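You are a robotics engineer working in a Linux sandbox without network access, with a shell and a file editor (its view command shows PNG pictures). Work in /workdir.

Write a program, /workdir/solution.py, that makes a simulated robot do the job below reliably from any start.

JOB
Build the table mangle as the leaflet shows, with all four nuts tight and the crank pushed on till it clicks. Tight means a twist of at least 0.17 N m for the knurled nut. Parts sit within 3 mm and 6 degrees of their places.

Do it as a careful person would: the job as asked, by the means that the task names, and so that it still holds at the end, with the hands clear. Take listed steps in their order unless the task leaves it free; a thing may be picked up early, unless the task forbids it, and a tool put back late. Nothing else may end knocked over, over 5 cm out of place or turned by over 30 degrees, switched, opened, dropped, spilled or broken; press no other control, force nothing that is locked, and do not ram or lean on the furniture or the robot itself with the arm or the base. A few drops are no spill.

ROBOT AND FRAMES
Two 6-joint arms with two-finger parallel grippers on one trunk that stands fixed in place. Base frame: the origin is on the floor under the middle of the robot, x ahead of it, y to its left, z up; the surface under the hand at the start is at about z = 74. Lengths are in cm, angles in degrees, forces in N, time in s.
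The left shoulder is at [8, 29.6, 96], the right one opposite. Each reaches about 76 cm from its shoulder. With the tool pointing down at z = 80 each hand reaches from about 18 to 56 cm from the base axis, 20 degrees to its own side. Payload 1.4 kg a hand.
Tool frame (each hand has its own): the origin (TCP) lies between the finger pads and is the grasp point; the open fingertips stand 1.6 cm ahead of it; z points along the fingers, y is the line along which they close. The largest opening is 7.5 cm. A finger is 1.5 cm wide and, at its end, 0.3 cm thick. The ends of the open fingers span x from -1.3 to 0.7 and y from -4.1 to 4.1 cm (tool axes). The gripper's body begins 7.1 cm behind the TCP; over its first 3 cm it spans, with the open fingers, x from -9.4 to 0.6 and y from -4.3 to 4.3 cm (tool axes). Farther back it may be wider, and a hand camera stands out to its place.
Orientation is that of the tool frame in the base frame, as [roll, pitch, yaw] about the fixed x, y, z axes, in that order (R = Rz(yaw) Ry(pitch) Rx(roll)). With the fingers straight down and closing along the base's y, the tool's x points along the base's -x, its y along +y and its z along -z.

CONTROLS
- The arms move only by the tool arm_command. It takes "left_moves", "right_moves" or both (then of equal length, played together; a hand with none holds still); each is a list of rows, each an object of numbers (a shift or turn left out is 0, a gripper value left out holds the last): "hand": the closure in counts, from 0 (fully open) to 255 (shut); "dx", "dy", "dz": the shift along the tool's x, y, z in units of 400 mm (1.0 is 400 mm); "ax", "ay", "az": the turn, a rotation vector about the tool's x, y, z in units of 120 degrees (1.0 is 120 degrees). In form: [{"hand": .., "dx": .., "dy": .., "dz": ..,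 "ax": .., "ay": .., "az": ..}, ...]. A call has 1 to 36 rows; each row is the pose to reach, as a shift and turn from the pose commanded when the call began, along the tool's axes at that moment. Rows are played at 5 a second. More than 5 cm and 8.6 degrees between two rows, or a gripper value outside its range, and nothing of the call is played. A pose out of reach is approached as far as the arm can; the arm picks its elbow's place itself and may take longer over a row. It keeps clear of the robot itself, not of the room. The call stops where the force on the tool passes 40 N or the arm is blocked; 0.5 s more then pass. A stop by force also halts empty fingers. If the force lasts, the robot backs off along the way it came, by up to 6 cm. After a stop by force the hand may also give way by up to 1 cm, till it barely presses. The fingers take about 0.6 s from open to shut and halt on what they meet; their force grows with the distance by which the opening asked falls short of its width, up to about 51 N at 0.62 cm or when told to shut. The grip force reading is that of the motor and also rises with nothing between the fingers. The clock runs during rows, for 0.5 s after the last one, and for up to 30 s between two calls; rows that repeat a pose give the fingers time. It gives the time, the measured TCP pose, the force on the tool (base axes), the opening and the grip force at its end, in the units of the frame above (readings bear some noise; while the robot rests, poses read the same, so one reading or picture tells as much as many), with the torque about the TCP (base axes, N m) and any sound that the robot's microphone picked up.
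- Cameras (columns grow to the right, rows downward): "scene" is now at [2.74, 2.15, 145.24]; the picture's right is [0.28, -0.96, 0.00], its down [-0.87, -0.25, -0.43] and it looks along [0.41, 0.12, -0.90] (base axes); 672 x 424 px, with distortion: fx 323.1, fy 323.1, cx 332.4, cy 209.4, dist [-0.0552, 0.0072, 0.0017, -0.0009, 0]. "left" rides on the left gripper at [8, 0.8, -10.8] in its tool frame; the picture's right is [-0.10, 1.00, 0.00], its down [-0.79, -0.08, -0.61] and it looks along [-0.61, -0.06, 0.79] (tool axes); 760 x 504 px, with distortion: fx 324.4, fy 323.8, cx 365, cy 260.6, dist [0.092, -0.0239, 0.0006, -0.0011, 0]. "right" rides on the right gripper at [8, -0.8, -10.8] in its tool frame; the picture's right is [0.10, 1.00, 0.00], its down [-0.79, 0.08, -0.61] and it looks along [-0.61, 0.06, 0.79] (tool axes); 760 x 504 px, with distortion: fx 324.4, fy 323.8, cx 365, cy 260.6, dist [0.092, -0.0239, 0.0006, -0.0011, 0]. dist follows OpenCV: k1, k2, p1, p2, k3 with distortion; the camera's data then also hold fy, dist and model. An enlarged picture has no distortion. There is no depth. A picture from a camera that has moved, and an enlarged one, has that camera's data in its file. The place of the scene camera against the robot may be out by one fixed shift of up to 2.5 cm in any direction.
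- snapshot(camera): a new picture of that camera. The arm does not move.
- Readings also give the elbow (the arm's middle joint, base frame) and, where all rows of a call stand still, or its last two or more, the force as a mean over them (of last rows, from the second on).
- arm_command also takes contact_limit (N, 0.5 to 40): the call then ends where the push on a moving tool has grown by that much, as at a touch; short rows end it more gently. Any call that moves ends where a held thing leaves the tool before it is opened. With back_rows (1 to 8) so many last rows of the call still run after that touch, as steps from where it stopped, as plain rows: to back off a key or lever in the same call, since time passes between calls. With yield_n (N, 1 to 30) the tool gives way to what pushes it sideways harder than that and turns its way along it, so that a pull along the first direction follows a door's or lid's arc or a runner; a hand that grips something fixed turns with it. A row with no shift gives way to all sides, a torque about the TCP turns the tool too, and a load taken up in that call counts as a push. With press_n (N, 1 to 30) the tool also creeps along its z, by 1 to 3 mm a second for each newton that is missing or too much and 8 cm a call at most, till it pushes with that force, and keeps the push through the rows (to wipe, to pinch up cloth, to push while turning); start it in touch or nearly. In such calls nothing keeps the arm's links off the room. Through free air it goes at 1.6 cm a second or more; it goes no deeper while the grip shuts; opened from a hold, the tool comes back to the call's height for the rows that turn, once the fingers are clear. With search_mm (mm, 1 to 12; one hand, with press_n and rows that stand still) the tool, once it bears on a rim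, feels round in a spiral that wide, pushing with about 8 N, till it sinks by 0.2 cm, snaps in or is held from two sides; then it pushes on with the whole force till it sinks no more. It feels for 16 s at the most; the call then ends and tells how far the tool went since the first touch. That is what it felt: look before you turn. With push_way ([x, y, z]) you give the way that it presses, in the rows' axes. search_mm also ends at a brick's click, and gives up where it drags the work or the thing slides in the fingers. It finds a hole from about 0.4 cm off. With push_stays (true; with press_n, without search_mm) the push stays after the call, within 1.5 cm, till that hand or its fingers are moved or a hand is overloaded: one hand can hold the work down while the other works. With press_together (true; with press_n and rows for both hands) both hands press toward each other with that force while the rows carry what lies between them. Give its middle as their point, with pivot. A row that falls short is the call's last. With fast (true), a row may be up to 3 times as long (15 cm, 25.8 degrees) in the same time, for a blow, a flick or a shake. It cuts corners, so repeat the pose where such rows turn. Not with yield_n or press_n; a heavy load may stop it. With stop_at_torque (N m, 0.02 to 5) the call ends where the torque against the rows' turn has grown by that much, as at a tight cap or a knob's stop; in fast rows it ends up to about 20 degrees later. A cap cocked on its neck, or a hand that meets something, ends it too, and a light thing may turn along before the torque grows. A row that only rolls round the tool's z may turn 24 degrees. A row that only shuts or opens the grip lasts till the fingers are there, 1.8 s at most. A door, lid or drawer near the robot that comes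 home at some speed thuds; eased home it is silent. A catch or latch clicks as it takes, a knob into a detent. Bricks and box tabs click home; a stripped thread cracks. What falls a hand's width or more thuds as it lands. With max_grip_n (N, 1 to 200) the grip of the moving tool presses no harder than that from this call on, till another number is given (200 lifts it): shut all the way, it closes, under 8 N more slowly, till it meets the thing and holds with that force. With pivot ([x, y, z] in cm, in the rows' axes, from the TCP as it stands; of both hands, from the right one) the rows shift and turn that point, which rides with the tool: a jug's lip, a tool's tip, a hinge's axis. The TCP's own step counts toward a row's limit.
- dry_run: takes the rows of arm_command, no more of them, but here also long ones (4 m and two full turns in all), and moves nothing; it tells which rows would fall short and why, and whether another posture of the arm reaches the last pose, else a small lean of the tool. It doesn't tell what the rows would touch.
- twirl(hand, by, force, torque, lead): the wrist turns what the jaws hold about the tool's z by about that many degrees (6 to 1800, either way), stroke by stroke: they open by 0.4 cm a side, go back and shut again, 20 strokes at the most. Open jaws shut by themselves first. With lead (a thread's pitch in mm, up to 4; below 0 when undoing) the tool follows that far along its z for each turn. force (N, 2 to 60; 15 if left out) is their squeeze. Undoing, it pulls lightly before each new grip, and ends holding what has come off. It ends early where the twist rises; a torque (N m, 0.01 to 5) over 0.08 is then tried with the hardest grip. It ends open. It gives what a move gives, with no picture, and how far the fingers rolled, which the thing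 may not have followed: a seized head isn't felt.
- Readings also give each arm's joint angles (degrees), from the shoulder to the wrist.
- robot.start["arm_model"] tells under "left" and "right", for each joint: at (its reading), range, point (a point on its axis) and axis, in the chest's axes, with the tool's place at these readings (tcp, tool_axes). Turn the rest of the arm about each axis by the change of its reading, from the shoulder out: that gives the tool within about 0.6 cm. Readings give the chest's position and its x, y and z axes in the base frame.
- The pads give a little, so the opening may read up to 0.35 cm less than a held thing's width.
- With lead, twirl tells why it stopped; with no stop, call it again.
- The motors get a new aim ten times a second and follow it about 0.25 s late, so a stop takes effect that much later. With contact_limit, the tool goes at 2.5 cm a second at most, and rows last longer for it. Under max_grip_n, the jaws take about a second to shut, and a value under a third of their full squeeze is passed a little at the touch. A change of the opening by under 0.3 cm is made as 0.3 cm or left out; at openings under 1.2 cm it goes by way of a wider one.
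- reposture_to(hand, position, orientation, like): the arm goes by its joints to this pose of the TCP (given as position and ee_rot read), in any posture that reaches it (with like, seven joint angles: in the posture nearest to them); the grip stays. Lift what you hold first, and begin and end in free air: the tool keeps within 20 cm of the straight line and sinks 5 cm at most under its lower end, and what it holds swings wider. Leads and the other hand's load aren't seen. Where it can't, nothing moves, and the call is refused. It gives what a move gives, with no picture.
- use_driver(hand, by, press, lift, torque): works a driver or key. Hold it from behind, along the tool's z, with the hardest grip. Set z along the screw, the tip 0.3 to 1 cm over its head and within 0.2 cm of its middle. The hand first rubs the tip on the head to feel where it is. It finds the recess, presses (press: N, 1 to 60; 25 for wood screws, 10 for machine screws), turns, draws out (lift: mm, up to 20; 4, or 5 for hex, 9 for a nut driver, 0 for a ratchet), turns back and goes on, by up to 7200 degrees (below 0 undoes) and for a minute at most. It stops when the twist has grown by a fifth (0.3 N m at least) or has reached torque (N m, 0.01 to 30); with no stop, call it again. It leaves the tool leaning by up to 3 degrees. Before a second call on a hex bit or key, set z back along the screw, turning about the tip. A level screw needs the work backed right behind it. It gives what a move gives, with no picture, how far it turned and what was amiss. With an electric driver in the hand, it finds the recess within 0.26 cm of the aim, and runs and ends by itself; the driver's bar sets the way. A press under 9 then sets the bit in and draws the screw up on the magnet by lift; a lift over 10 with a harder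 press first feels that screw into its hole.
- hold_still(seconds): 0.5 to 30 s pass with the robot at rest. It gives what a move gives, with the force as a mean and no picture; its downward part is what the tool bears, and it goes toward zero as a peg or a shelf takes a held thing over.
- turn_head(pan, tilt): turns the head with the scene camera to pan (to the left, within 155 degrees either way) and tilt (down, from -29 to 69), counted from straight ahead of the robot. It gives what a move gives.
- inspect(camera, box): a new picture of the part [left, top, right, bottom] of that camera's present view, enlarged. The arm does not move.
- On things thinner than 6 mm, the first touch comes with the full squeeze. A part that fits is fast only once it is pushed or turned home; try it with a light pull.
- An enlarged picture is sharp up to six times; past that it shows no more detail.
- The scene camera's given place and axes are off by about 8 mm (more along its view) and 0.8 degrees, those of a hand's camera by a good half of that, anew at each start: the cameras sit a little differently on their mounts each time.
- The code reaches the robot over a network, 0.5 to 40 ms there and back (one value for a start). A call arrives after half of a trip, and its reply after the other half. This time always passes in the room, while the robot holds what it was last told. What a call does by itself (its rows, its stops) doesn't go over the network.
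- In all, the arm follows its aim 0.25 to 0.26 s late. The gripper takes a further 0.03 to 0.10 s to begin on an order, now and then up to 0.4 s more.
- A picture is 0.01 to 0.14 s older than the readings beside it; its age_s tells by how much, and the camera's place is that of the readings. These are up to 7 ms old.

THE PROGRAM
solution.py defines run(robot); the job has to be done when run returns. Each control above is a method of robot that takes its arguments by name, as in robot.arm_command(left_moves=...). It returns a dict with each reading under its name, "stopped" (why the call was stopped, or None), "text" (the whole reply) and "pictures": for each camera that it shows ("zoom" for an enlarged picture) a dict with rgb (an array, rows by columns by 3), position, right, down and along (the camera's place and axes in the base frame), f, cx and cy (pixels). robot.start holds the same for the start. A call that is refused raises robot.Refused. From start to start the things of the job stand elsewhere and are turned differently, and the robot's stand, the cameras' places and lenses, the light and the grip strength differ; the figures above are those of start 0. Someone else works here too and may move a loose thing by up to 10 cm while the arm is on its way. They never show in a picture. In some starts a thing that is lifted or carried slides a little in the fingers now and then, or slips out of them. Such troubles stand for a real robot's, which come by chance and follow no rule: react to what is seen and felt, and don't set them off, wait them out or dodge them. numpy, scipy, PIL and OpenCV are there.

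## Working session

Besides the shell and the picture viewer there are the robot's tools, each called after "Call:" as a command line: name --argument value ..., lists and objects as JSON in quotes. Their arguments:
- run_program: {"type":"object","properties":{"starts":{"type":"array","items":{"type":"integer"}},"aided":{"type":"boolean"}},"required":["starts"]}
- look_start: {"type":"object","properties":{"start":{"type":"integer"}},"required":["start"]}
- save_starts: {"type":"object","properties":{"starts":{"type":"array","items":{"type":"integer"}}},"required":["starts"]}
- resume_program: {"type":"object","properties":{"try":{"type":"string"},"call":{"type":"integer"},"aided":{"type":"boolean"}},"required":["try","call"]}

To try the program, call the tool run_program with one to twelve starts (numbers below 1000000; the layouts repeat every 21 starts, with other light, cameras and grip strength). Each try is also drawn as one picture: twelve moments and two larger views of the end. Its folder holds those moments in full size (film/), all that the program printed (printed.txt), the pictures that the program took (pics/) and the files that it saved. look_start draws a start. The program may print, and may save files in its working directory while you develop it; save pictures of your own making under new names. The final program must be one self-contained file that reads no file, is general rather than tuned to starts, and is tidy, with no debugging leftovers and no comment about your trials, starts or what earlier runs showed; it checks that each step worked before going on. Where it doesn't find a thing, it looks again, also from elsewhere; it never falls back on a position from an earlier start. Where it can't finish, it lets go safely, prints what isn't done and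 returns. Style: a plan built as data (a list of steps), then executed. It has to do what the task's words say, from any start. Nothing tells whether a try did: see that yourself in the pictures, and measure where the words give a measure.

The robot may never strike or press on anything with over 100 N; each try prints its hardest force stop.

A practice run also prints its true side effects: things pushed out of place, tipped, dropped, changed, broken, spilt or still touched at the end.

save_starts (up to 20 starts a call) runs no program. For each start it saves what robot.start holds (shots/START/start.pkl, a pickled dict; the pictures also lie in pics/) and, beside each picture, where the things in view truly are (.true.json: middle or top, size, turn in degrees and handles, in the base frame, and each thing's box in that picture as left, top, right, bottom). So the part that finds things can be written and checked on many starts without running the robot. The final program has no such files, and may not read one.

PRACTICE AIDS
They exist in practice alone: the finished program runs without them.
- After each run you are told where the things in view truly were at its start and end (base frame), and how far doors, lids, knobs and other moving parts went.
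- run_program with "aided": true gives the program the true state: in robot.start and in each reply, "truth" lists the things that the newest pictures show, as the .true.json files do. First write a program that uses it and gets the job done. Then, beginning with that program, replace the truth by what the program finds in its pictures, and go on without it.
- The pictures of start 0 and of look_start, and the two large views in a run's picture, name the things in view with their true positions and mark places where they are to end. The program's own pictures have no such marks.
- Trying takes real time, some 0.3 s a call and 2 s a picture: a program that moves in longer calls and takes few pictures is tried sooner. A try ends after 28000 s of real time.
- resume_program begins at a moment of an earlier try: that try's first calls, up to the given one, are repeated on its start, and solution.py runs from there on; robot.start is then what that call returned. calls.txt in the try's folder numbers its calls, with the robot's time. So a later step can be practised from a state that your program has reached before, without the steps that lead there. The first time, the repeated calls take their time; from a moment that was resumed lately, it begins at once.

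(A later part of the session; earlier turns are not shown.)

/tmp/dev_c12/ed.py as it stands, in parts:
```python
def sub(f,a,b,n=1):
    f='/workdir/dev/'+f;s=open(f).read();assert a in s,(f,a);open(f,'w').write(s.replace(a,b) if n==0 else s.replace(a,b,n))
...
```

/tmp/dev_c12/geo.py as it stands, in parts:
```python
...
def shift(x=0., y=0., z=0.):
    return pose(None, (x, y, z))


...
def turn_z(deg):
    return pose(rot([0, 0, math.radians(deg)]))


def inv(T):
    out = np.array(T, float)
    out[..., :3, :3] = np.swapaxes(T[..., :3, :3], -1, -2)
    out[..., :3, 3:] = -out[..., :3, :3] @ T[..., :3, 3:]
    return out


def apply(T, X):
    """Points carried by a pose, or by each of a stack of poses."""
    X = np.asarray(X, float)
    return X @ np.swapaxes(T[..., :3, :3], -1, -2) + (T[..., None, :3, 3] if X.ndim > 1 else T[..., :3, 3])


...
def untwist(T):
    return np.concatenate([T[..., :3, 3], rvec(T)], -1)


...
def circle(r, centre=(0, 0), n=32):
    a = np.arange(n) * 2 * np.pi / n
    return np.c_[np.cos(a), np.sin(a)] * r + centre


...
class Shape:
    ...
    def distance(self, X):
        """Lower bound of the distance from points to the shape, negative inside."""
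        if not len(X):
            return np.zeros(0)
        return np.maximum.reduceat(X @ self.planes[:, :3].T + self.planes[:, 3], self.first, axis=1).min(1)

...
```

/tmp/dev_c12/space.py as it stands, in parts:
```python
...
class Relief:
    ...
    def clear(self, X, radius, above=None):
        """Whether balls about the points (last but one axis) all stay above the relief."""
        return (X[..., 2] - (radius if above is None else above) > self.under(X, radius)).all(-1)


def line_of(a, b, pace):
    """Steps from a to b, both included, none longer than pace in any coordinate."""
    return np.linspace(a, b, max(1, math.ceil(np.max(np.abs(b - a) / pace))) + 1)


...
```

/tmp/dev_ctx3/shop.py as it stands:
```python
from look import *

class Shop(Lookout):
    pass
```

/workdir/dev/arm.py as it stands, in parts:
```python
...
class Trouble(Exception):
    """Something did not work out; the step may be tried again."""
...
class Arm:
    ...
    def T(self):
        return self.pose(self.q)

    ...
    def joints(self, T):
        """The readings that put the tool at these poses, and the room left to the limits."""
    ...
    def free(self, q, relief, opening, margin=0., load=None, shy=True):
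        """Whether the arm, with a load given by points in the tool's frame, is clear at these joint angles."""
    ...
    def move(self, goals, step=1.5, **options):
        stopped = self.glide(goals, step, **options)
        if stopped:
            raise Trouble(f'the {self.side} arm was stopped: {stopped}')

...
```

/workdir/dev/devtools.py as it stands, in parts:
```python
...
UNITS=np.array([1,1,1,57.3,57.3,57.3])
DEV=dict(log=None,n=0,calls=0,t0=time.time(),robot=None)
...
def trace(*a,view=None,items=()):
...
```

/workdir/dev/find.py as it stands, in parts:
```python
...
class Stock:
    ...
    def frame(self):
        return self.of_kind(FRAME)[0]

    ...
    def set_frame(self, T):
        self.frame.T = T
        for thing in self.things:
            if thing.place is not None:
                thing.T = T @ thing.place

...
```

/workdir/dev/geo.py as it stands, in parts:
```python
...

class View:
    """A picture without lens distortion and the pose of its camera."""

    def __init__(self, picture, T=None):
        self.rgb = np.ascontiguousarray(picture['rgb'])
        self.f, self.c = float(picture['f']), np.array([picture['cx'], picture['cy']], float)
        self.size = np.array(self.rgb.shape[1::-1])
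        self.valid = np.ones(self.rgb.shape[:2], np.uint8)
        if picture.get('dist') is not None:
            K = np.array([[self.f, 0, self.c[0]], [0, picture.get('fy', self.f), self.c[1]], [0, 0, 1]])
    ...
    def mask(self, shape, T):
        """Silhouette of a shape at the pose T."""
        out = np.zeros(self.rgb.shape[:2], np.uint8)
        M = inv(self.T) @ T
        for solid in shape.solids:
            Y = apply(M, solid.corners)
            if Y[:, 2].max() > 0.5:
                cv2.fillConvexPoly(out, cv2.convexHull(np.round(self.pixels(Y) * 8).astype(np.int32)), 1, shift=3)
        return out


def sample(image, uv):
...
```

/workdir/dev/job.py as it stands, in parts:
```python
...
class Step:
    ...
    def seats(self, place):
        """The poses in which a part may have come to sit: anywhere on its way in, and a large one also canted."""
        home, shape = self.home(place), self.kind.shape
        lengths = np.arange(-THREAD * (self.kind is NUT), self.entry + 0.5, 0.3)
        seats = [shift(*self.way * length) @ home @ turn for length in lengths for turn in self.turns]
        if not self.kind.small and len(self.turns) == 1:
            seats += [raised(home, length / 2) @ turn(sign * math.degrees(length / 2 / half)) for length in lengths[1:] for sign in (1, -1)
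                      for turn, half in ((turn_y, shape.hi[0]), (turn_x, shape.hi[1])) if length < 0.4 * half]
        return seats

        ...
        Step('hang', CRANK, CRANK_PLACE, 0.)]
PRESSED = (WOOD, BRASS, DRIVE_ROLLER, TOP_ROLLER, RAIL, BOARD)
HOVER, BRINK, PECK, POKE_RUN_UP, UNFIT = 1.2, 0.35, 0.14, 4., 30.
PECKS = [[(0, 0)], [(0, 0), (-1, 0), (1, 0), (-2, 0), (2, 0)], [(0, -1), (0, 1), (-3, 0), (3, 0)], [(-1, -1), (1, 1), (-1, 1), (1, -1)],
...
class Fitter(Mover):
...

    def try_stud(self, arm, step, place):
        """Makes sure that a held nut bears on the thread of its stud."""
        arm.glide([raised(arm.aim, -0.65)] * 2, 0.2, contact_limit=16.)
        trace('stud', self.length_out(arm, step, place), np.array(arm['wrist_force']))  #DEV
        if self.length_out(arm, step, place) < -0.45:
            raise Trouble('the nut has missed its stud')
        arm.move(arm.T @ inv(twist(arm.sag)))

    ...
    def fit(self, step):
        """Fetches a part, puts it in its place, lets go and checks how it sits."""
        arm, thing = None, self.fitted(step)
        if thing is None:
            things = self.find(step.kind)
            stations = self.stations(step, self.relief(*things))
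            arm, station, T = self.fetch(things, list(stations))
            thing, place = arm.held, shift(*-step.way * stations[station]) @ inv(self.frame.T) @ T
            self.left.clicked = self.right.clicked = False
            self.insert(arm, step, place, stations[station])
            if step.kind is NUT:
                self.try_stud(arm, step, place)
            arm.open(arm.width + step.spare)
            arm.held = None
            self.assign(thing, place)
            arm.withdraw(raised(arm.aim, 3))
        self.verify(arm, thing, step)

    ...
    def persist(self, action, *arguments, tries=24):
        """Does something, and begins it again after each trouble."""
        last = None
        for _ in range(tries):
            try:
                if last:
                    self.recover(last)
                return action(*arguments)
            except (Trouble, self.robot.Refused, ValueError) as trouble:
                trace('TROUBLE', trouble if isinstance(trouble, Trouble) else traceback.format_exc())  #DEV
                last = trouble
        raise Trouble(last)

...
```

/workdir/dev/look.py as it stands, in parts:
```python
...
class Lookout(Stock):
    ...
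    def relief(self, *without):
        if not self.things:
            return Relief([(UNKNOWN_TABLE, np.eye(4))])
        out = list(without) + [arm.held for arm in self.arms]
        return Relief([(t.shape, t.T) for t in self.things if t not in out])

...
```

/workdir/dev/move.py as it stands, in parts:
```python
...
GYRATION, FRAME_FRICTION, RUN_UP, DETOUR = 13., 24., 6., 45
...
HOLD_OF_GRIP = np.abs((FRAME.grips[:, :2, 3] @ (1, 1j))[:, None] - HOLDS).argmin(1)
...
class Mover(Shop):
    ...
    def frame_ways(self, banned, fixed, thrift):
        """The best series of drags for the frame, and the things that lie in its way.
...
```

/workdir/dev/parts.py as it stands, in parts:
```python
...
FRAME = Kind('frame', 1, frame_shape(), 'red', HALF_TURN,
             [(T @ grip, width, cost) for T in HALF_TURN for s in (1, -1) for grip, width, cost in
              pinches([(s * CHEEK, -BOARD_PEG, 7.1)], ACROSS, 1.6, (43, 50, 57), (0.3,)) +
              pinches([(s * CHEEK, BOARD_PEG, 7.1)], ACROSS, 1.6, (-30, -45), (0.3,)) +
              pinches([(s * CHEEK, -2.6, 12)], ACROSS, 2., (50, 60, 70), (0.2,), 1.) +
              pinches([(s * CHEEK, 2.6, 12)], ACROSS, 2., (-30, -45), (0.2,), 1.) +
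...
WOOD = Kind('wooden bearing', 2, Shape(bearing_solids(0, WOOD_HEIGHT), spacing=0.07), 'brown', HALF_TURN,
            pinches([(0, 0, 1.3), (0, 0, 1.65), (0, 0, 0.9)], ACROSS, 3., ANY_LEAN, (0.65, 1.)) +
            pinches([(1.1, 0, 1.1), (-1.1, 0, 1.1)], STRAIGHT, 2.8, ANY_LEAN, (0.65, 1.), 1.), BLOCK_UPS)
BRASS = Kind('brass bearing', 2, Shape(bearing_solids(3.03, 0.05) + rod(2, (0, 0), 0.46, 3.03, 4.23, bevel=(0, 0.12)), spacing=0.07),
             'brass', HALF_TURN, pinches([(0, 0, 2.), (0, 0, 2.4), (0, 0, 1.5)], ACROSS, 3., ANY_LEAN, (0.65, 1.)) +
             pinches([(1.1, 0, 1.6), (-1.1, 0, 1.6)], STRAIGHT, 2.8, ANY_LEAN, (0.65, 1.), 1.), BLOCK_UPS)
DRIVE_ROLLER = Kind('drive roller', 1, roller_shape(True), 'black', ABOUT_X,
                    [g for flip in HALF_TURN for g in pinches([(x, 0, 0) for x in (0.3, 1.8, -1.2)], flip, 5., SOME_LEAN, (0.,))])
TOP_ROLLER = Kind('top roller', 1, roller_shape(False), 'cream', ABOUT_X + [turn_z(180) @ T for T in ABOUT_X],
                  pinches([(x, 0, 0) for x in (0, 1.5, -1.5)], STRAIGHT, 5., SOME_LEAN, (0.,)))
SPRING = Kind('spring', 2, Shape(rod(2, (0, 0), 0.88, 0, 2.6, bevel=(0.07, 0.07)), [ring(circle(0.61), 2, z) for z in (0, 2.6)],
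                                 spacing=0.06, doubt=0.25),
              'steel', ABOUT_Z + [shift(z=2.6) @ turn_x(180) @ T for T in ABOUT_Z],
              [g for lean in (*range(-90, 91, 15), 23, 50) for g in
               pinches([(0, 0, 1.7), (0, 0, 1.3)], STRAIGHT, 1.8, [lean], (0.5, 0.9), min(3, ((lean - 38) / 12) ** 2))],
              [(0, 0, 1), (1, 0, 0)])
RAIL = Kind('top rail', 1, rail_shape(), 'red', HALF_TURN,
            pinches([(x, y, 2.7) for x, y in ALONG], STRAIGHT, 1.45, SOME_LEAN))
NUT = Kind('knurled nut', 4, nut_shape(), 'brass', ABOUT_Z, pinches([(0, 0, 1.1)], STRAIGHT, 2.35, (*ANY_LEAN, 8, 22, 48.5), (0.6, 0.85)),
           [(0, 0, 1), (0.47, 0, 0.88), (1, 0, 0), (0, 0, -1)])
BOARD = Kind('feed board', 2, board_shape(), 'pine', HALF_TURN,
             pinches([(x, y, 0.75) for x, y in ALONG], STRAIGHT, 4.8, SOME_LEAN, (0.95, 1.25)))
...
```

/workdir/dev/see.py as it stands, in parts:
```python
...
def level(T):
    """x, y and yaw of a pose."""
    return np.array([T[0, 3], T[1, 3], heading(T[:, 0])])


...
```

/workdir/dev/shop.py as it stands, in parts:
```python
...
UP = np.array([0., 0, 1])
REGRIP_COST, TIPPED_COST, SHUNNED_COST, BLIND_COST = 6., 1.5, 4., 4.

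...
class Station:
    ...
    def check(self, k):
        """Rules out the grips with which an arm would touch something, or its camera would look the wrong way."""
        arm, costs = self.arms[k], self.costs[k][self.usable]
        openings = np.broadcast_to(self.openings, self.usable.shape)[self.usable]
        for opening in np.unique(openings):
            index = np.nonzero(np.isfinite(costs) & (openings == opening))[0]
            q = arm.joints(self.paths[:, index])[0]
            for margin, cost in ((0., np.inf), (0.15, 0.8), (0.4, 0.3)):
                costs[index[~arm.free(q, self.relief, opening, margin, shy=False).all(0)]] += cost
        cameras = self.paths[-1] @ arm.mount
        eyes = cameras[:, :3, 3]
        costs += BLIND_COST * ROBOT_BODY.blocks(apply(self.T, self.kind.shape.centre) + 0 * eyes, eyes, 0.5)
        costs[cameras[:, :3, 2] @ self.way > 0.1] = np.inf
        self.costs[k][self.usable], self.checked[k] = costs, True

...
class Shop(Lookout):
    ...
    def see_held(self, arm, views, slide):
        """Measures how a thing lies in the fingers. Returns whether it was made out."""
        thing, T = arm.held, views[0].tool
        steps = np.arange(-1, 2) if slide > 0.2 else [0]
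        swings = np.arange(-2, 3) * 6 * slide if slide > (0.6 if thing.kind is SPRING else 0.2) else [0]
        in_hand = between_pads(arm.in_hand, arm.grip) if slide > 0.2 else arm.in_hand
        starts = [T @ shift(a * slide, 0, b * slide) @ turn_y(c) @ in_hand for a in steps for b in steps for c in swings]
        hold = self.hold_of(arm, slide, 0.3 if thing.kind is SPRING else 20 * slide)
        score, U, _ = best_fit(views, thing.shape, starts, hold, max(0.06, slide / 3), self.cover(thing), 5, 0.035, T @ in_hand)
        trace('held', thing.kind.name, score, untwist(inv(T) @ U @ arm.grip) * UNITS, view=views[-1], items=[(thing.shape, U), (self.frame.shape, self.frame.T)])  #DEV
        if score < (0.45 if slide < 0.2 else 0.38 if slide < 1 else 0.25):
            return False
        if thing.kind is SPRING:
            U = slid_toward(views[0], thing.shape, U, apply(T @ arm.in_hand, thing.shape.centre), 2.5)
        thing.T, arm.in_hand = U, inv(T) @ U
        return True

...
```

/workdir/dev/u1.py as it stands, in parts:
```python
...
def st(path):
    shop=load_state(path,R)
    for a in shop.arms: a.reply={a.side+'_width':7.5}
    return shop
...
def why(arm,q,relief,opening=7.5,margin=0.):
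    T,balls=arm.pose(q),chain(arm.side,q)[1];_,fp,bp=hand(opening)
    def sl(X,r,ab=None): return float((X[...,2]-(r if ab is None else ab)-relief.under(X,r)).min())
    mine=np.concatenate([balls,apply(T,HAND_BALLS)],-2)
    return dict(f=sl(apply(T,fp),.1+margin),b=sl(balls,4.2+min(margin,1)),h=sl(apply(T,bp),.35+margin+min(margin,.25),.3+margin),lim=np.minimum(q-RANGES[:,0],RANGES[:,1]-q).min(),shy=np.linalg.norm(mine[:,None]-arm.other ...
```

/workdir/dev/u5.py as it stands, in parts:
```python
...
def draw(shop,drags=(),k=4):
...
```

```bash
cd /workdir/dev; cat devtools.py e11.py e13.py u1.py u4.py u6.py; cat ed.py
```

```text
from job import *
import pickle,time,os,traceback,io,json
np.set_printoptions(precision=2,suppress=True,linewidth=200)
UNITS=np.array([1,1,1,57.3,57.3,57.3])
DEV=dict(log=None,n=0,calls=0,t0=time.time(),robot=None)
def overlay(view,items):
    img=view.rgb.copy()
    for sh,T in items:
        t=Trace(view,sh,T,.1,in_sight(view,sh,T,(),700))
        for u,c in zip(t.uv,t.contour): cv2.circle(img,tuple(int(a) for a in np.round(u*16)),10,(0,255,0) if c else (0,255,255),-1,cv2.LINE_AA,4)
    return img
def trace(*a,view=None,items=()):
    if DEV['log'] is None: DEV['log']=open('log.txt','w');os.makedirs('dbg',exist_ok=True)
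    def f(x):
        if isinstance(x,(float,np.floating)): return '%.2f'%x
        if isinstance(x,tuple): return '('+' '.join(map(f,x))+')'
        if isinstance(x,np.ndarray) and x.ndim==1: return '['+' '.join('%.2f'%v for v in x)+']'
        return str(x)
    s='c%d %s'%(DEV['calls'],' '.join(map(f,a)))
    if view is not None:
        DEV['n']+=1;s+=' #%d'%DEV['n'];cv2.imwrite('dbg/%03d.jpg'%DEV['n'],overlay(view,items)[...,::-1],[1,85])
        pickle.dump(dict(call=getattr(view,'call',None),T=view.T,f=view.f,c=view.c,tool=getattr(view,'tool',None),width=getattr(view,'width',None),items=[T for _,T in items],text=s),open('dbg/%03d.pkl'%DEV['n'],'wb'))
    print(s,file=DEV['log'],flush=True)
class Counted:
    def __init__(s,r): s._r=r;s.start=r.start;s.Refused=r.Refused;s.truth={}
    def __getattr__(s,name):
        f=getattr(s._r,name)
        def g(**k):
            r=f(**k);DEV['calls']+=1;s.last=r
            if r.get('truth'): s.truth=r['truth']
            if r.get('stopped') or name in('twirl',) or any(w in r.get('text','') for w in('sound','click','thud','crack','heard','short','reach','clear','itself')): trace('REPLY',name,{a:b for a,b in k.items() if 'moves' not in a},' | '.join(l for l in r['text'].split('\n') if not l.startswith(('left_','right_','chest','head','truth','left joints','right joints')))[:600])
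            return r
        return g
_look=Arm.look
def _look2(self,*a,**k):
    v=_look(self,*a,**k);v.call=DEV['calls'];v.width=self.opening;return v
Arm.look=_look2
NAMES={'mangle frame':FRAME,'coil spring':SPRING,'wide peg board':PEG_BOARD,**{k.name:k for k in PARTS}}
def from_truth(t):
    k=NAMES[t['name']];c=np.array(t['centre'])
    R=turn_z(t['yaw']-90) if 'roller' in k.name else turn_z(t['yaw'])
    return Thing(k,shift(*c)@R@shift(*-k.shape.centre))
class _P(pickle.Pickler):
    def persistent_id(s,o):
        if isinstance(o,Kind): return ('kind',o.name)
        if isinstance(o,Counted): return ('robot',0)
        if isinstance(o,Shape):
            for k in PARTS+FIXTURES:
                if k.shape is o: return ('shape',k.name)
        if isinstance(o,type) and o.__module__==Shop.__module__: return ('class',o.__name__)
        if isinstance(o,dict) and 'pictures' in o and 'text' in o: return ('reply',0)
def save_state(shop,tag):
    shop.left.take_reply(shop.robot.hold_still(seconds=0.5))
    with open('state_%s.pkl'%tag,'wb') as f:
        _P(f).dump((DEV['calls'],shop))
    trace('STATE',tag,'t=%.0f'%shop.left.reply['t'],'real=%.0f'%(time.time()-DEV['t0']))
def load_state(path,robot):
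    class U(pickle.Unpickler):
        def persistent_load(s,p):
            K={k.name:k for k in PARTS+FIXTURES}
            return {'kind':lambda:K[p[1]],'shape':lambda:K[p[1]].shape,'robot':lambda:robot,'class':lambda:globals()[p[1]],'reply':lambda:robot.start}[p[0]]()
    DEV['calls'],shop=U(open('/workdir/runs/'+path,'rb')).load();shop.__class__=Fitter;DEV['shop']=shop
    shop.dropped=getattr(shop,'dropped',False);shop.frame_in_scene=getattr(shop,'frame_in_scene',np.eye(4))
    for a in shop.arms: a.shunned=getattr(a,'shunned',[]);a.clicked=getattr(a,'clicked',False);a.measured=reading_pose(robot.start,a.side) if a.side+'_position' in robot.start else a.measured
    if len(shop.left.errors)!=len(ERROR_MEAN):
        for a in shop.arms: a.errors=ERROR_MEAN*ERROR_SIGNS[a.side]
        shop.carry(fit_errors(shop.arms,shop.sightings))
    return shop
def upright(shop):
    for t in shop.of_kind(WOOD):
        if t.T[2,2]<-.5: t.T=WOOD.turned_over(t.T)
REC=[]
_play=Arm.play
def _play2(self,commands,*a,**k):
    r=_play(self,commands,*a,**k)
    REC.append((DEV['calls'],self.side,np.array(commands[-1]),self.measured,np.array(self['wrist_force']),np.array(self['torque']),self['width'],r))
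    return r
Arm.play=_play2
def guarded(f):
    def run(robot):
        robot=Counted(robot)
        try: f(robot)
        except Exception: trace(traceback.format_exc())
        pickle.dump(REC,open('rec.pkl','wb'));trace('END real=%.0f'%(time.time()-DEV['t0']))
    return run
def dbg_view(run,n):
    import glob
    d=glob.glob('/workdir/runs/%03d_*'%run)[0];m=pickle.load(open(d+'/dbg/%03d.pkl'%n,'rb'))
    js=[(f,json.load(open(f))) for f in sorted(glob.glob(d+'/pics/*_zoom.json'))]
    ref=cv2.imread(d+'/dbg/%03d.jpg'%n).astype(float)
    c=[(np.abs(cv2.imread(f[:-4]+'png')-ref).mean(),f,j) for f,j in js if abs(j['f']-m['f'])<.6 and abs(j['cx']-m['c'][0])<.6 and abs(j['cy']-m['c'][1])<.6]
    _,f,j=min(c,key=lambda x:x[0]);v=View(dict(j,rgb=cv2.imread(f[:-4]+'png')[...,::-1]),m['T'])
    v.tool,v.items,v.width,v.file=m['tool'],m['items'],m['width'],f
    if v.tool is not None: v.cover=[(hand(v.width)[0],v.tool,.12)]
    return v
def truth(robot,*names,fresh=True):
    t=robot.snapshot(camera='scene')['truth'] if fresh else robot.truth;F=[x for x in t if x['name']=='mangle frame'][0];c=np.array(F['centre'])-(0,0,10.7)
    yaw=F['yaw'] if 'shop' not in DEV or abs(wrap(F['yaw']-level(DEV['shop'].frame.T)[2]))<90 else F['yaw']+180
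    for x in t:
        if any(n in x['name'] for n in names):
            p=apply(turn_z(-yaw),np.array(x['centre'])-c)
            if abs(p[1])<11 and abs(p[0])<26: trace('  TRUE',x['name'],p,wrap(x['yaw']-yaw),'tilt',x.get('tilt'),np.array(x.get('foot_top_z',[74,74]))-74)
def frame_truth(shop,T):
    if not shop.robot.truth: return []
    F=[x for x in shop.robot.snapshot(camera='scene')['truth'] if x['name']=='mangle frame'][0];c=apply(T,FRAME.shape.centre)
    return ['TRUE',np.array(F['centre'])-c,(F['yaw']-level(T)[2]+90)%180-90,'tilt',F.get('tilt')]
_gauge=Fitter.gauge
def _gauge2(self,arm,first):
    _gauge(self,arm,first);t=self.robot.truth;th=arm.held
    F=[x for x in t if x['name']=='mangle frame'] if t else []
    c=[x for x in t if NAMES.get(x['name']) is th.kind] if F else []
    if c:
        F=F[0];yaw=F['yaw']+180*(abs(wrap(F['yaw']-level(self.frame.T)[2]))>90);mine=apply(inv(self.frame.T),th.centre)
        e=min([mine-apply(turn_z(-yaw),np.array(x['centre'])-F['centre']+(0,0,10.7)) for x in c],key=np.linalg.norm);trace('  ERR',th.kind.name,e,'tilt',np.degrees(np.arccos(abs(th.T[2,2]))),[x.get('tilt') for x in c])
Fitter.gauge=_gauge2
def do_steps(shop,robot,steps,tries=4):
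    for i in steps:
        trace('STEP',i,PLAN[i].action,PLAN[i].kind.name)
        try: shop.persist(getattr(shop,PLAN[i].action),PLAN[i],tries=tries)
        except Exception as e:
            trace('FAILED',i,traceback.format_exc() if not isinstance(e,Trouble) else e)
            try: shop.recover(e)
            except Exception: trace(traceback.format_exc())
            if i<6: raise
        if robot.truth and i: truth(robot,PLAN[i].kind.name,*['roller','crank']*(i>20))
        save_state(shop,str(i))
from devtools import *
@guarded
def run(robot):
    shop=Fitter(robot);DEV['shop']=shop
    shop.prepare();save_state(shop,'map')
    do_steps(shop,robot,range(len(PLAN)),9)
    shop.clear_hands()
    if robot.truth: truth(robot,'')
from devtools import *
@guarded
def run(robot):
    shop=load_state('044_start38/state_0.pkl',robot)
    do_steps(shop,robot,[1],2)
import builtins
from h1 import *
class R: start={}
def st(path):
    shop=load_state(path,R)
    for a in shop.arms: a.reply={a.side+'_width':7.5}
    return shop
def rec(run):
    return pickle.load(open('/workdir/runs/'+run+'/rec.pkl','rb'))
def why(arm,q,relief,opening=7.5,margin=0.):
    T,balls=arm.pose(q),chain(arm.side,q)[1];_,fp,bp=hand(opening)
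    def sl(X,r,ab=None): return float((X[...,2]-(r if ab is None else ab)-relief.under(X,r)).min())
    mine=np.concatenate([balls,apply(T,HAND_BALLS)],-2)
    return dict(f=sl(apply(T,fp),.1+margin),b=sl(balls,4.2+min(margin,1)),h=sl(apply(T,bp),.35+margin+min(margin,.25),.3+margin),lim=np.minimum(q-RANGES[:,0],RANGES[:,1]-q).min(),shy=np.linalg.norm(mine[:,None]-arm.other.balls(),axis=-1).min())
from u1 import *
import re,sys
KN={k.name:k for k in PARTS}
def views_of(run,n,js):
    M=pickle.load(open('/workdir/runs/%s/dbg/%03d.pkl'%(run,n),'rb'))
    ref=cv2.imread('/workdir/runs/%s/dbg/%03d.jpg'%(run,n)).astype(float)
    c=[(np.abs(cv2.imread(p[:-4]+'png')-ref).mean(),i) for i,(p,j) in enumerate(js) if abs(j['f']-M['f'])<.6 and abs(j['cx']-M['c'][0])<.6 and abs(j['cy']-M['c'][1])<.6 and np.linalg.norm(np.array(j['position'])-M['T'][:3,3])<2.5]
    if not c: return None,M
    i=min(c)[1];vs=[]
    for p,j in (js[i-1],js[i]):
        v=View(dict(j,rgb=cv2.imread(p[:-4]+'png')[...,::-1]),M['T']);v.tool=M['tool'];v.cover=[(hand(M['width'])[0],v.tool,.12)];vs.append(v)
    return vs,M
if __name__=='__main__':
  for f in sorted(glob.glob('/workdir/runs/044_*/log.txt'))[int(sys.argv[1])::2]:
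    run=f.split('/')[-2];js=[(p,json.load(open(p))) for p in sorted(glob.glob('/workdir/runs/'+run+'/pics/*_zoom.json'),key=lambda p:int(p.split('/')[-1].split('_')[0]))]
    L=open(f).read().split('\n');fresh=False
    for i,l in enumerate(L):
        if ' gripped ' in l: fresh=True
        m=re.search(r'held (knurled nut|wooden bearing|brass bearing) ([\d.]+) .*#(\d+)',l)
        if m and fresh:
            fresh=False;err=next((x for x in L[i:i+6] if 'ERR' in x),None)
            if not err: continue
            kind=KN[m.group(1)];vs,M=views_of(run,int(m.group(3)),js)
            if not vs: continue
            T=vs[0].tool;ih=inv(T)@M['items'][0];out=[]
            for c in (-36,-24,-12,0,12,24,36):
                starts=[T@shift(a*.4,0,b*.4)@turn_y(c)@ih for a in(-1,0,1) for b in(-1,0,1)]
                U0=T@turn_y(c)@ih
                s,U,_=best_fit(vs,kind.shape,starts,stiffness((.5,.04,.5),(.6,10,.6),inv(ih)),.16,(),2,.035,U0)
                out.append('%.2f/%d'%(s,np.degrees(untwist(inv(T)@U@inv(ih))[4])))
            print(run[4:],m.group(3),kind.name[:5],m.group(2),' '.join(out),err.split('tilt')[1],flush=True)
from u5 import *
import sys
def mock(shop,log):
    def drag_frame(drag,arm,g):
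        print('  DRAG',arm.side,g,int(drag.hold),int(np.angle(drag.step,deg=True)),2*len(drag.poses)-2,level(drag.poses[-1]));log.append(drag);shop.set_frame(drag.poses[-1])
    def clear_away(thing,keep):
        fp=shop.free_poses(thing,keep);print('  CLEAR',thing.kind.name,len(fp))
        if not fp: raise NoGrip('x')
        thing.T=min(fp,key=lambda p:p[0])[1]
    shop.drag_frame,shop.clear_away=drag_frame,clear_away
if __name__=='__main__':
  out=[]
  for p,flip in (('046_start35/state_5.pkl',0),('046_start35/state_5.pkl',1),('046_start21/state_5.pkl',0)):
    shop=st(p);log=[];mock(shop,log)
    if flip: shop.set_frame(shop.frame.T@turn_z(180))
    t=time.time();shop.turn(None);print(p,flip,level(shop.frame.T),shop.crank_cost(),time.time()-t)
    out.append(draw(shop,log))
  cv2.imwrite('../pics/m.png',np.hstack(out))
def sub(f,a,b,n=1):
    f='/workdir/dev/'+f;s=open(f).read();assert a in s,(f,a);open(f,'w').write(s.replace(a,b) if n==0 else s.replace(a,b,n))
def cut(f,a,b,new):
    f='/workdir/dev/'+f;s=open(f).read();i=s.index(a);j=s.index(b,i+1) if b else len(s);open(f,'w').write(s[:i]+new+s[j:])
```

```bash
cd /workdir/dev; mkdir -p ../bak/c15; cp geo.py kin.py parts.py space.py arm.py see.py find.py look.py shop.py move.py job.py devtools.py ../bak/c15/; export PYTHONPATH=.:$PYTHONPATH; sed -n 1,75p space.py
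python3 - <<'E'
from ed import *
sub('geo.py','''            Y = apply(M, solid.corners)
            if Y[:, 2].max() > 0.5:
''','''            Y = apply(M, solid.corners)
            ahead = Y[:, 2] > NEAREST
            if ahead.any():
                a, b = Y[solid.edges[ahead[solid.edges[:, 0]] != ahead[solid.edges[:, 1]], :2].T]
                Y = np.vstack([Y[ahead], a + (b - a) * (NEAREST - a[:, 2:]) / (b - a)[:, 2:]])
''')
sub('geo.py','''class View:
''','''NEAREST = 0.5


class View:
''')
sub('parts.py',"[(0, 0, 1), (0.47, 0, 0.88), (1, 0, 0), (0, 0, -1)]","[(0, 0, 1), (0.47, 0, 0.88), (0.75, 0, 0.66), (1, 0, 0), (0, 0, -1)]")
sub('shop.py','''        costs[cameras[:, :3, 2] @ self.way > 0.1] = np.inf
''','''        if self.kind.small:
            sights = np.linspace(self.paths[-2, :, :3, 3] - UP, (self.paths[-2] @ arm.mount)[:, :3, 3], 16, axis=1)
            costs += BLIND_COST / 2 * ~self.relief.clear(sights[:, 2:], 0.5, 0)
        costs[cameras[:, :3, 2] @ self.way > 0.1] = np.inf
''')
E
grep -h 'held knurled' ../runs/04[46]_*/log.txt | awk '{print int($5*20)/20}' | sort -n | uniq -c; grep -h 'held spring' ../runs/04[46]_*/log.txt | awk '{print int($4*20)/20}' | sort -n | uniq -c;  grep -h 'gripped knurled' ../runs/04[46]_*/log.txt | awk '{print int($5*50)/50}' | sort -n | uniq -c
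```

```text
from parts import *

# ---------------------------------------------------------------- free space

CELL, CORNER, CELLS = 0.2, np.array([-40., -90.]), (720, 1040)
ROBOT_BODY = Shape([box(-4, 16, -42, 42, 79, 85)] + [cone(2, foot(side)[:2], 4.5, 4.5, 85, 99) for side in SIDES])
ROBOT_NECK = Shape([cone(2, (0, 0), 5, 5, 85, 152)])


def cell_of(X):
    ij = np.round((X[..., :2] - CORNER) / CELL).astype(int)
    return np.clip(ij[..., 0], 0, CELLS[0] - 1), np.clip(ij[..., 1], 0, CELLS[1] - 1)


def stamp(heights, shape, T):
    """Raises a height map to the top of a shape."""
    for solid in shape.solids:
        corners = apply(T, solid.corners)
        (i0, i1), (j0, j1) = cell_of(np.array([corners.min(0) - CELL, corners.max(0) + CELL]))
        x, y = np.ogrid[i0:i1 + 1, j0:j1 + 1]
        top, bottom = np.inf, -np.inf
        for a, b, c, d in solid.planes @ inv(T):
            z = (CELL / 2 * math.hypot(a, b) - d - a * (x * CELL + CORNER[0]) - b * (y * CELL + CORNER[1]))
            if c >= 0:
                top = np.minimum(top, z / max(c, 1e-6))
            else:
                bottom = np.maximum(bottom, z / min(c, -1e-6))
        top = np.where(top >= bottom, np.minimum(top, corners[:, 2].max()), 0)
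        heights[i0:i1 + 1, j0:j1 + 1] = np.maximum(heights[i0:i1 + 1, j0:j1 + 1], top)


def disc(radius):
    n = int(radius + 0.5)
    return (np.hypot(*np.ogrid[-n:n + 1, -n:n + 1]) <= radius + 0.3).astype(np.uint8)


class Relief:
    """Height map of the table, the robot's trunk and some shapes."""

    def __init__(self, items):
        self.heights = np.full(CELLS, TABLE, np.float32)
        for shape, T in items + [(ROBOT_BODY, np.eye(4)), (ROBOT_NECK, np.eye(4))]:
            stamp(self.heights, shape, T)
        self._swollen = {}

    def under(self, X, radius):
        """The greatest height within a radius of each point."""
        pool = 1 if radius < 1.5 else 4
        if radius not in self._swollen:
            heights = self.heights.reshape(CELLS[0] // pool, pool, -1, pool).max((1, 3))
            self._swollen[radius] = cv2.dilate(heights, disc(radius / CELL / pool))
        i, j = cell_of(X)
        return self._swollen[radius][i // pool, j // pool]

    def clear(self, X, radius, above=None):
        """Whether balls about the points (last but one axis) all stay above the relief."""
        return (X[..., 2] - (radius if above is None else above) > self.under(X, radius)).all(-1)


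def line_of(a, b, pace):
    """Steps from a to b, both included, none longer than pace in any coordinate."""
    return np.linspace(a, b, max(1, math.ceil(np.max(np.abs(b - a) / pace))) + 1)


def find_route(a, b, free, pace, spread, rng, tries=500):
    """Corners of a short route from a to b along which free holds, or None."""
    def open_between(p, q):
        steps = line_of(p, q, pace)[1:-1]
        return not len(steps) or (free(steps[::3]).all() and free(steps).all())

    def length(route):
        return np.linalg.norm(np.diff(route, axis=0) / pace, axis=1).sum()

    if open_between(a, b):
        return [a, b]
      1 0.3
      8 0.35
     11 0.4
      1 0.45
      6 0.5
      7 0.55
     24 0.6
     51 0.65
     98 0.7
     27 0.75
      6 0.8
      6 0.25
      2 0.3
      8 0.35
     29 0.4
     30 0.45
     34 0.5
     33 0.55
     17 0.6
      7 0.65
      1 0.7
      4 2.16
     16 2.18
     17 2.2
     17 2.22
     10 2.24
      1 2.3
      1 2.32
```

```bash
cd /workdir/dev; export PYTHONPATH=.:$PYTHONPATH
python3 - <<'E'
from ed import *
sub('shop.py','''        swings = np.arange(-2, 3) * 6 * slide if slide > (0.6 if thing.kind is SPRING else 0.2) else [0]
''','''        swings = np.arange(-2, 3) * 6 * slide if slide > (0.6 if thing.kind is SPRING else 0.2) else [0]
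        swings = np.arange(-48, 49, 12) if thing.kind is NUT and slide > 1 else swings
''')
sub('shop.py','''        if score < (0.45 if slide < 0.2 else 0.38 if slide < 1 else 0.25):
            return False
''','''        if score < (0.45 if slide < 0.2 else 0.38 if slide < 1 else 0.25) + 0.12 * (thing.kind is NUT):
            return False
        if thing.kind.small and thing.shape.distance(apply(inv(U) @ T, BETWEEN_PADS)).min() > 0:
            return False
''')
sub('shop.py','''REGRIP_COST, TIPPED''','''BETWEEN_PADS = line_of(np.array([0, 0, -0.3]), np.array([0, 0, 1.3]), 0.2)
REGRIP_COST, TIPPED''')
sub('job.py','''        """The poses in which a part may have come to sit: anywhere on its way in, and a large one also canted."""
''','''        """The poses in which a part may have come to sit: anywhere on its way in, beside its pin, or canted if it is large."""
''')
sub('job.py','''        if not self.kind.small and len(self.turns) == 1:
''','''        if self.kind in PINNED:
            seats += [shift(x, y) @ seats[0] for x, y in np.vstack([circle(1.1, n=12), circle(1.6, n=16)])]
        if not self.kind.small and len(self.turns) == 1:
''')
sub('job.py','''PRESSED = (WOOD, BRASS, DRIVE_ROLLER, TOP_ROLLER, RAIL, BOARD)
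HOVER, BRINK, PECK, POKE_RUN_UP, UNFIT = 1.2, 0.35, 0.14, 4., 30.''','''PRESSED, PINNED = (WOOD, BRASS, DRIVE_ROLLER, TOP_ROLLER, RAIL, BOARD), (SPRING, NUT)
HOVER, BRINK, PECK, WIGGLE, POKE_RUN_UP, UNFIT = 1.2, 0.35, 0.14, 1.2, 4., 30.''')
sub('job.py','''    def try_stud(self, arm, step, place):
''','''    def try_pin(self, arm, step):
        """Makes sure that a held nut or spring sits round its pin: it does not follow the hand to either side."""
        aim, start, gone = arm.aim, arm.T, 0.
        for side in (1, -1):
            arm.move([aim @ shift(y=side * WIGGLE)] * 2, 0.6)
            gone = max(gone, abs((inv(start) @ arm.T)[1, 3]))
            trace('wiggle', step.kind.name, untwist(inv(start) @ arm.T) * UNITS, np.array(arm['wrist_force']))  #DEV
        arm.move([aim] * 2, 0.6)
        if gone > 0.55 * WIGGLE:
            raise Trouble(f'the {step.kind.name} has missed its pin')

    def try_stud(self, arm, step, place):
''')
sub('job.py','''            if step.kind is NUT:
                self.try_stud''','''            if step.kind in PINNED:
                self.try_pin(arm, step)
            if step.kind is NUT:
                self.try_stud''')
sub('job.py','''            except (Trouble, self.robot.Refused, ValueError) as trouble:''','''            except Exception as trouble:''')
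E
python3 - <<'E'
from u1 import *
for k in (WOOD,BRASS,SPRING,NUT):
    d=[k.shape.distance(apply(g,BETWEEN_PADS)).min() for g in k.grips]
    print(k.name,np.min(d),np.max(d))
E
cat u5.py; cat h1.py | head -12
```

```text
wooden bearing -0.1130010525900837 0.0
brass bearing -0.40802573793560076 0.0
spring -0.8757625594715331 -0.7800000000000002
knurled nut -0.44999999999999996 -0.34999999999999987
from u1 import *
def draw(shop,drags=(),k=4):
    img=np.full((150*k,110*k,3),255,np.uint8)
    P=lambda X:np.round(np.c_[(X[:,0]+10)*k,(100-X[:,1])*k]).astype(np.int32)
    cv2.polylines(img,[P(shop.outline)],True,(0,0,0))
    for so in ROBOT_BODY.solids: cv2.fillConvexPoly(img,cv2.convexHull(P(so.corners)),(150,150,150))
    for t in sorted(shop.things,key=lambda t:t.kind not in FIXTURES):
        for so in t.shape.solids: cv2.fillConvexPoly(img,cv2.convexHull(P(apply(t.T,so.corners))),(0,0,200) if t.kind is FRAME else (60,120,160) if t.kind in FIXTURES else (0,130,0))
    for d in drags:
        p=apply(d.poses[-1],np.c_[FOOTPRINT.real,FOOTPRINT.imag,0*FOOTPRINT.real]);cv2.polylines(img,[cv2.convexHull(P(p))],True,(255,0,0))
    return img
if __name__=='__main__':
    import move
    out=[]
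    for p in ('046_start35/state_map.pkl','046_start35/state_0.pkl','046_start35/state_5.pkl'):
        shop=st(p);d,th=shop.frame_ways([],[],0.3);print([(int(x.hold),int(np.angle(x.step,deg=True)),2*len(x.poses)-2) for x in d],[x.kind.name for x in th],level(d[-1].poses[-1]) if d else None)
        out.append(draw(shop,d))
    cv2.imwrite('../pics/m.png',np.hstack(out))
from devtools import *
import glob,sys
def dv(run,n):
    d='/workdir/runs/'+run;m=pickle.load(open(d+'/dbg/%03d.pkl'%n,'rb'))
    js=[(f,json.load(open(f))) for f in sorted(glob.glob(d+'/pics/*_zoom.json'))]
    ref=cv2.imread(d+'/dbg/%03d.jpg'%n).astype(float)
    c=[(np.abs(cv2.imread(f[:-4]+'png')-ref).mean(),f,j) for f,j in js if abs(j['f']-m['f'])<.6 and abs(j['cx']-m['c'][0])<.6 and abs(j['cy']-m['c'][1])<.6]
    _,f,j=min(c,key=lambda x:x[0]);v=View(dict(j,rgb=cv2.imread(f[:-4]+'png')[...,::-1]),m['T'])
    v.tool,v.items,v.width,v.file=m['tool'],m['items'],m['width'],f
    if v.tool is not None: v.cover=[(hand(v.width)[0],v.tool,.12)]
    return v
if __name__=='__main__':
```

```bash
cd /workdir/dev; export PYTHONPATH=.:$PYTHONPATH
python3 - <<'E'
from ed import *
sub('shop.py','BETWEEN_PADS)).min() > 0:','BETWEEN_PADS)).min() > 0.3:')
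E
cat > u7.py <<'E'
from u5 import *
out=[]
for p,flip in (('046_start35/state_5.pkl',0),('046_start35/state_5.pkl',1)):
    shop=st(p)
    if flip: shop.set_frame(shop.frame.T@turn_z(180))
    d,th=shop.frame_ways([],[],0.3);print(level(shop.frame.T),[(int(x.hold),int(np.angle(x.step,deg=True)),2*len(x.poses)-2) for x in d],[x.kind.name for x in th],level(d[-1].poses[-1]) if d else None)
    out.append(draw(shop,d))
    for drag in d:
        shop.set_frame(drag.poses[0])
        around,loaded,whole=shop.relief(*shop.assembly),shop.relief(shop.frame),shop.relief()
        for arm in shop.arms:
            for g in np.nonzero(HOLD_OF_GRIP==drag.hold)[0]:
                tools,opening=drag.poses@FRAME.grips[g],FRAME.widths[g]+FRAME.spare
                q,room=arm.joints(np.concatenate([tools[[0,-1]]@shift(z=-RUN_UP),tools]))
                if room.min()>3:
                    ok=arm.free(q,around,opening,0.4,shy=False)
                    print(' ',int(drag.hold),arm.side,g,'%.0f'%room.min(),arm.free(q[0],whole,opening,shy=False),ok.astype(int),arm.free(q[2],loaded,opening,shy=False),{k:round(float(v),1) for k,v in why(arm,q[np.argmin(ok)],around,opening,.4).items()})
rmf='../pics/m.png'
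cv2.imwrite(rmf,np.hstack(out))
E
rm -f ../pics/m.png; time python3 u7.py
```

```text
[38.96 15.76  9.96] [(7, 119, 8), (3, -75, 8), (7, 90, 22), (3, 165, 14)] [] [ 32.28  25.32 -93.99]
  7 right 14 40 True [1 1 1 1 1 1 1] True {'f': 8.7, 'b': 8.9, 'h': 8.7, 'lim': 53.5, 'shy': 13.2}
  7 right 15 43 True [1 1 1 1 1 1 1] True {'f': 8.2, 'b': 9.0, 'h': 6.2, 'lim': 46.8, 'shy': 14.7}
  7 right 16 38 True [1 1 1 1 1 1 1] True {'f': 7.7, 'b': 8.9, 'h': 3.7, 'lim': 40.1, 'shy': 16.3}
  3 right 0 18 True [1 1 1 1 1 1 1] True {'f': 9.7, 'b': 17.7, 'h': 9.7, 'lim': 55.8, 'shy': 11.0}
  3 right 1 22 True [1 1 1 1 1 1 1] True {'f': 9.2, 'b': 18.0, 'h': 7.5, 'lim': 51.4, 'shy': 12.5}
  3 right 2 26 True [1 1 1 1 1 1 1] True {'f': 8.7, 'b': 16.0, 'h': 5.0, 'lim': 46.0, 'shy': 14.0}
  7 right 16 5 True [1 0 1 1 1 0 0 0 0 0 0 0 0 0] True {'f': 1.2, 'b': -5.8, 'h': -17.4, 'lim': 43.7, 'shy': 10.4}
  3 left 0 16 True [1 1 1 1 1 0 0 0 0 0] True {'f': 5.3, 'b': 9.5, 'h': -2.7, 'lim': 35.4, 'shy': 41.9}
  3 left 1 12 True [1 0 1 1 1 0 0 0 0 0] True {'f': 1.3, 'b': 8.9, 'h': -0.9, 'lim': 17.5, 'shy': 38.5}
  3 left 2 8 True [1 0 1 1 1 0 0 0 0 0] True {'f': -0.0, 'b': -57.5, 'h': -3.4, 'lim': 15.7, 'shy': 39.0}
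  3 left 46 9 True [1 0 1 1 1 0 0 0 0 0] True {'f': -3.0, 'b': -62.1, 'h': -2.2, 'lim': 15.6, 'shy': 40.9}
  3 right 0 25 True [1 1 1 1 1 0 0 0 0 0] True {'f': 5.3, 'b': 18.0, 'h': -2.7, 'lim': 56.2, 'shy': 3.7}
  3 right 1 25 True [1 0 1 1 1 0 0 0 0 0] True {'f': 1.3, 'b': -42.9, 'h': -0.9, 'lim': 30.9, 'shy': 13.6}
  3 right 2 25 True [1 0 1 1 1 0 0 0 0 0] True {'f': -0.0, 'b': -44.4, 'h': -3.4, 'lim': 28.2, 'shy': 14.8}
[  38.96   15.76 -170.04] [(2, 119, 8), (6, -75, 8), (2, 90, 22), (6, 165, 8)] [] [35.19 25.22 98.96]
  2 right 42 40 True [1 1 1 1 1 1 1] True {'f': 8.7, 'b': 8.9, 'h': 8.7, 'lim': 53.5, 'shy': 13.2}
  2 right 43 43 True [1 1 1 1 1 1 1] True {'f': 8.2, 'b': 9.0, 'h': 6.2, 'lim': 46.8, 'shy': 14.7}
  2 right 44 38 True [1 1 1 1 1 1 1] True {'f': 7.7, 'b': 8.9, 'h': 3.7, 'lim': 40.1, 'shy': 16.3}
  6 right 28 18 True [1 1 1 1 1 1 1] True {'f': 9.7, 'b': 17.7, 'h': 9.7, 'lim': 55.8, 'shy': 11.0}
  6 right 29 22 True [1 1 1 1 1 1 1] True {'f': 9.2, 'b': 18.0, 'h': 7.5, 'lim': 51.4, 'shy': 12.5}
  6 right 30 26 True [1 1 1 1 1 1 1] True {'f': 8.7, 'b': 16.0, 'h': 5.0, 'lim': 46.0, 'shy': 14.0}
  2 right 44 5 True [1 0 1 1 1 0 0 0 0 0 0 0 0 0] True {'f': 1.2, 'b': -5.8, 'h': -17.4, 'lim': 43.7, 'shy': 10.4}
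  6 left 17 5 True [1 1 1 1 1 1 0] True {'f': 5.4, 'b': 4.3, 'h': -1.9, 'lim': 5.4, 'shy': 40.0}
  6 left 18 10 True [1 0 1 1 1 0 0] True {'f': -3.0, 'b': 5.0, 'h': -2.2, 'lim': 24.8, 'shy': 36.0}
  6 left 28 30 True [1 1 1 1 1 0 0] True {'f': 5.3, 'b': 9.5, 'h': -2.7, 'lim': 35.4, 'shy': 41.9}
  6 left 29 26 True [1 0 1 1 1 0 0] True {'f': 9.2, 'b': 9.8, 'h': -0.9, 'lim': 30.0, 'shy': 36.1}
  6 left 30 23 True [1 0 1 1 1 0 0] True {'f': 8.7, 'b': 8.0, 'h': -3.4, 'lim': 27.9, 'shy': 35.5}
  6 right 28 32 True [1 1 1 1 1 0 0] True {'f': 5.3, 'b': 18.0, 'h': -2.7, 'lim': 56.2, 'shy': 3.7}
  6 right 29 34 True [1 0 1 1 1 0 0] True {'f': 9.2, 'b': 9.8, 'h': -0.9, 'lim': 43.8, 'shy': 9.8}
  6 right 30 36 True [1 0 1 1 1 0 0] True {'f': 8.7, 'b': 7.9, 'h': -3.4, 'lim': 36.7, 'shy': 11.4}
real	0m9.691s
user	0m11.464s
sys	0m0.283s
```

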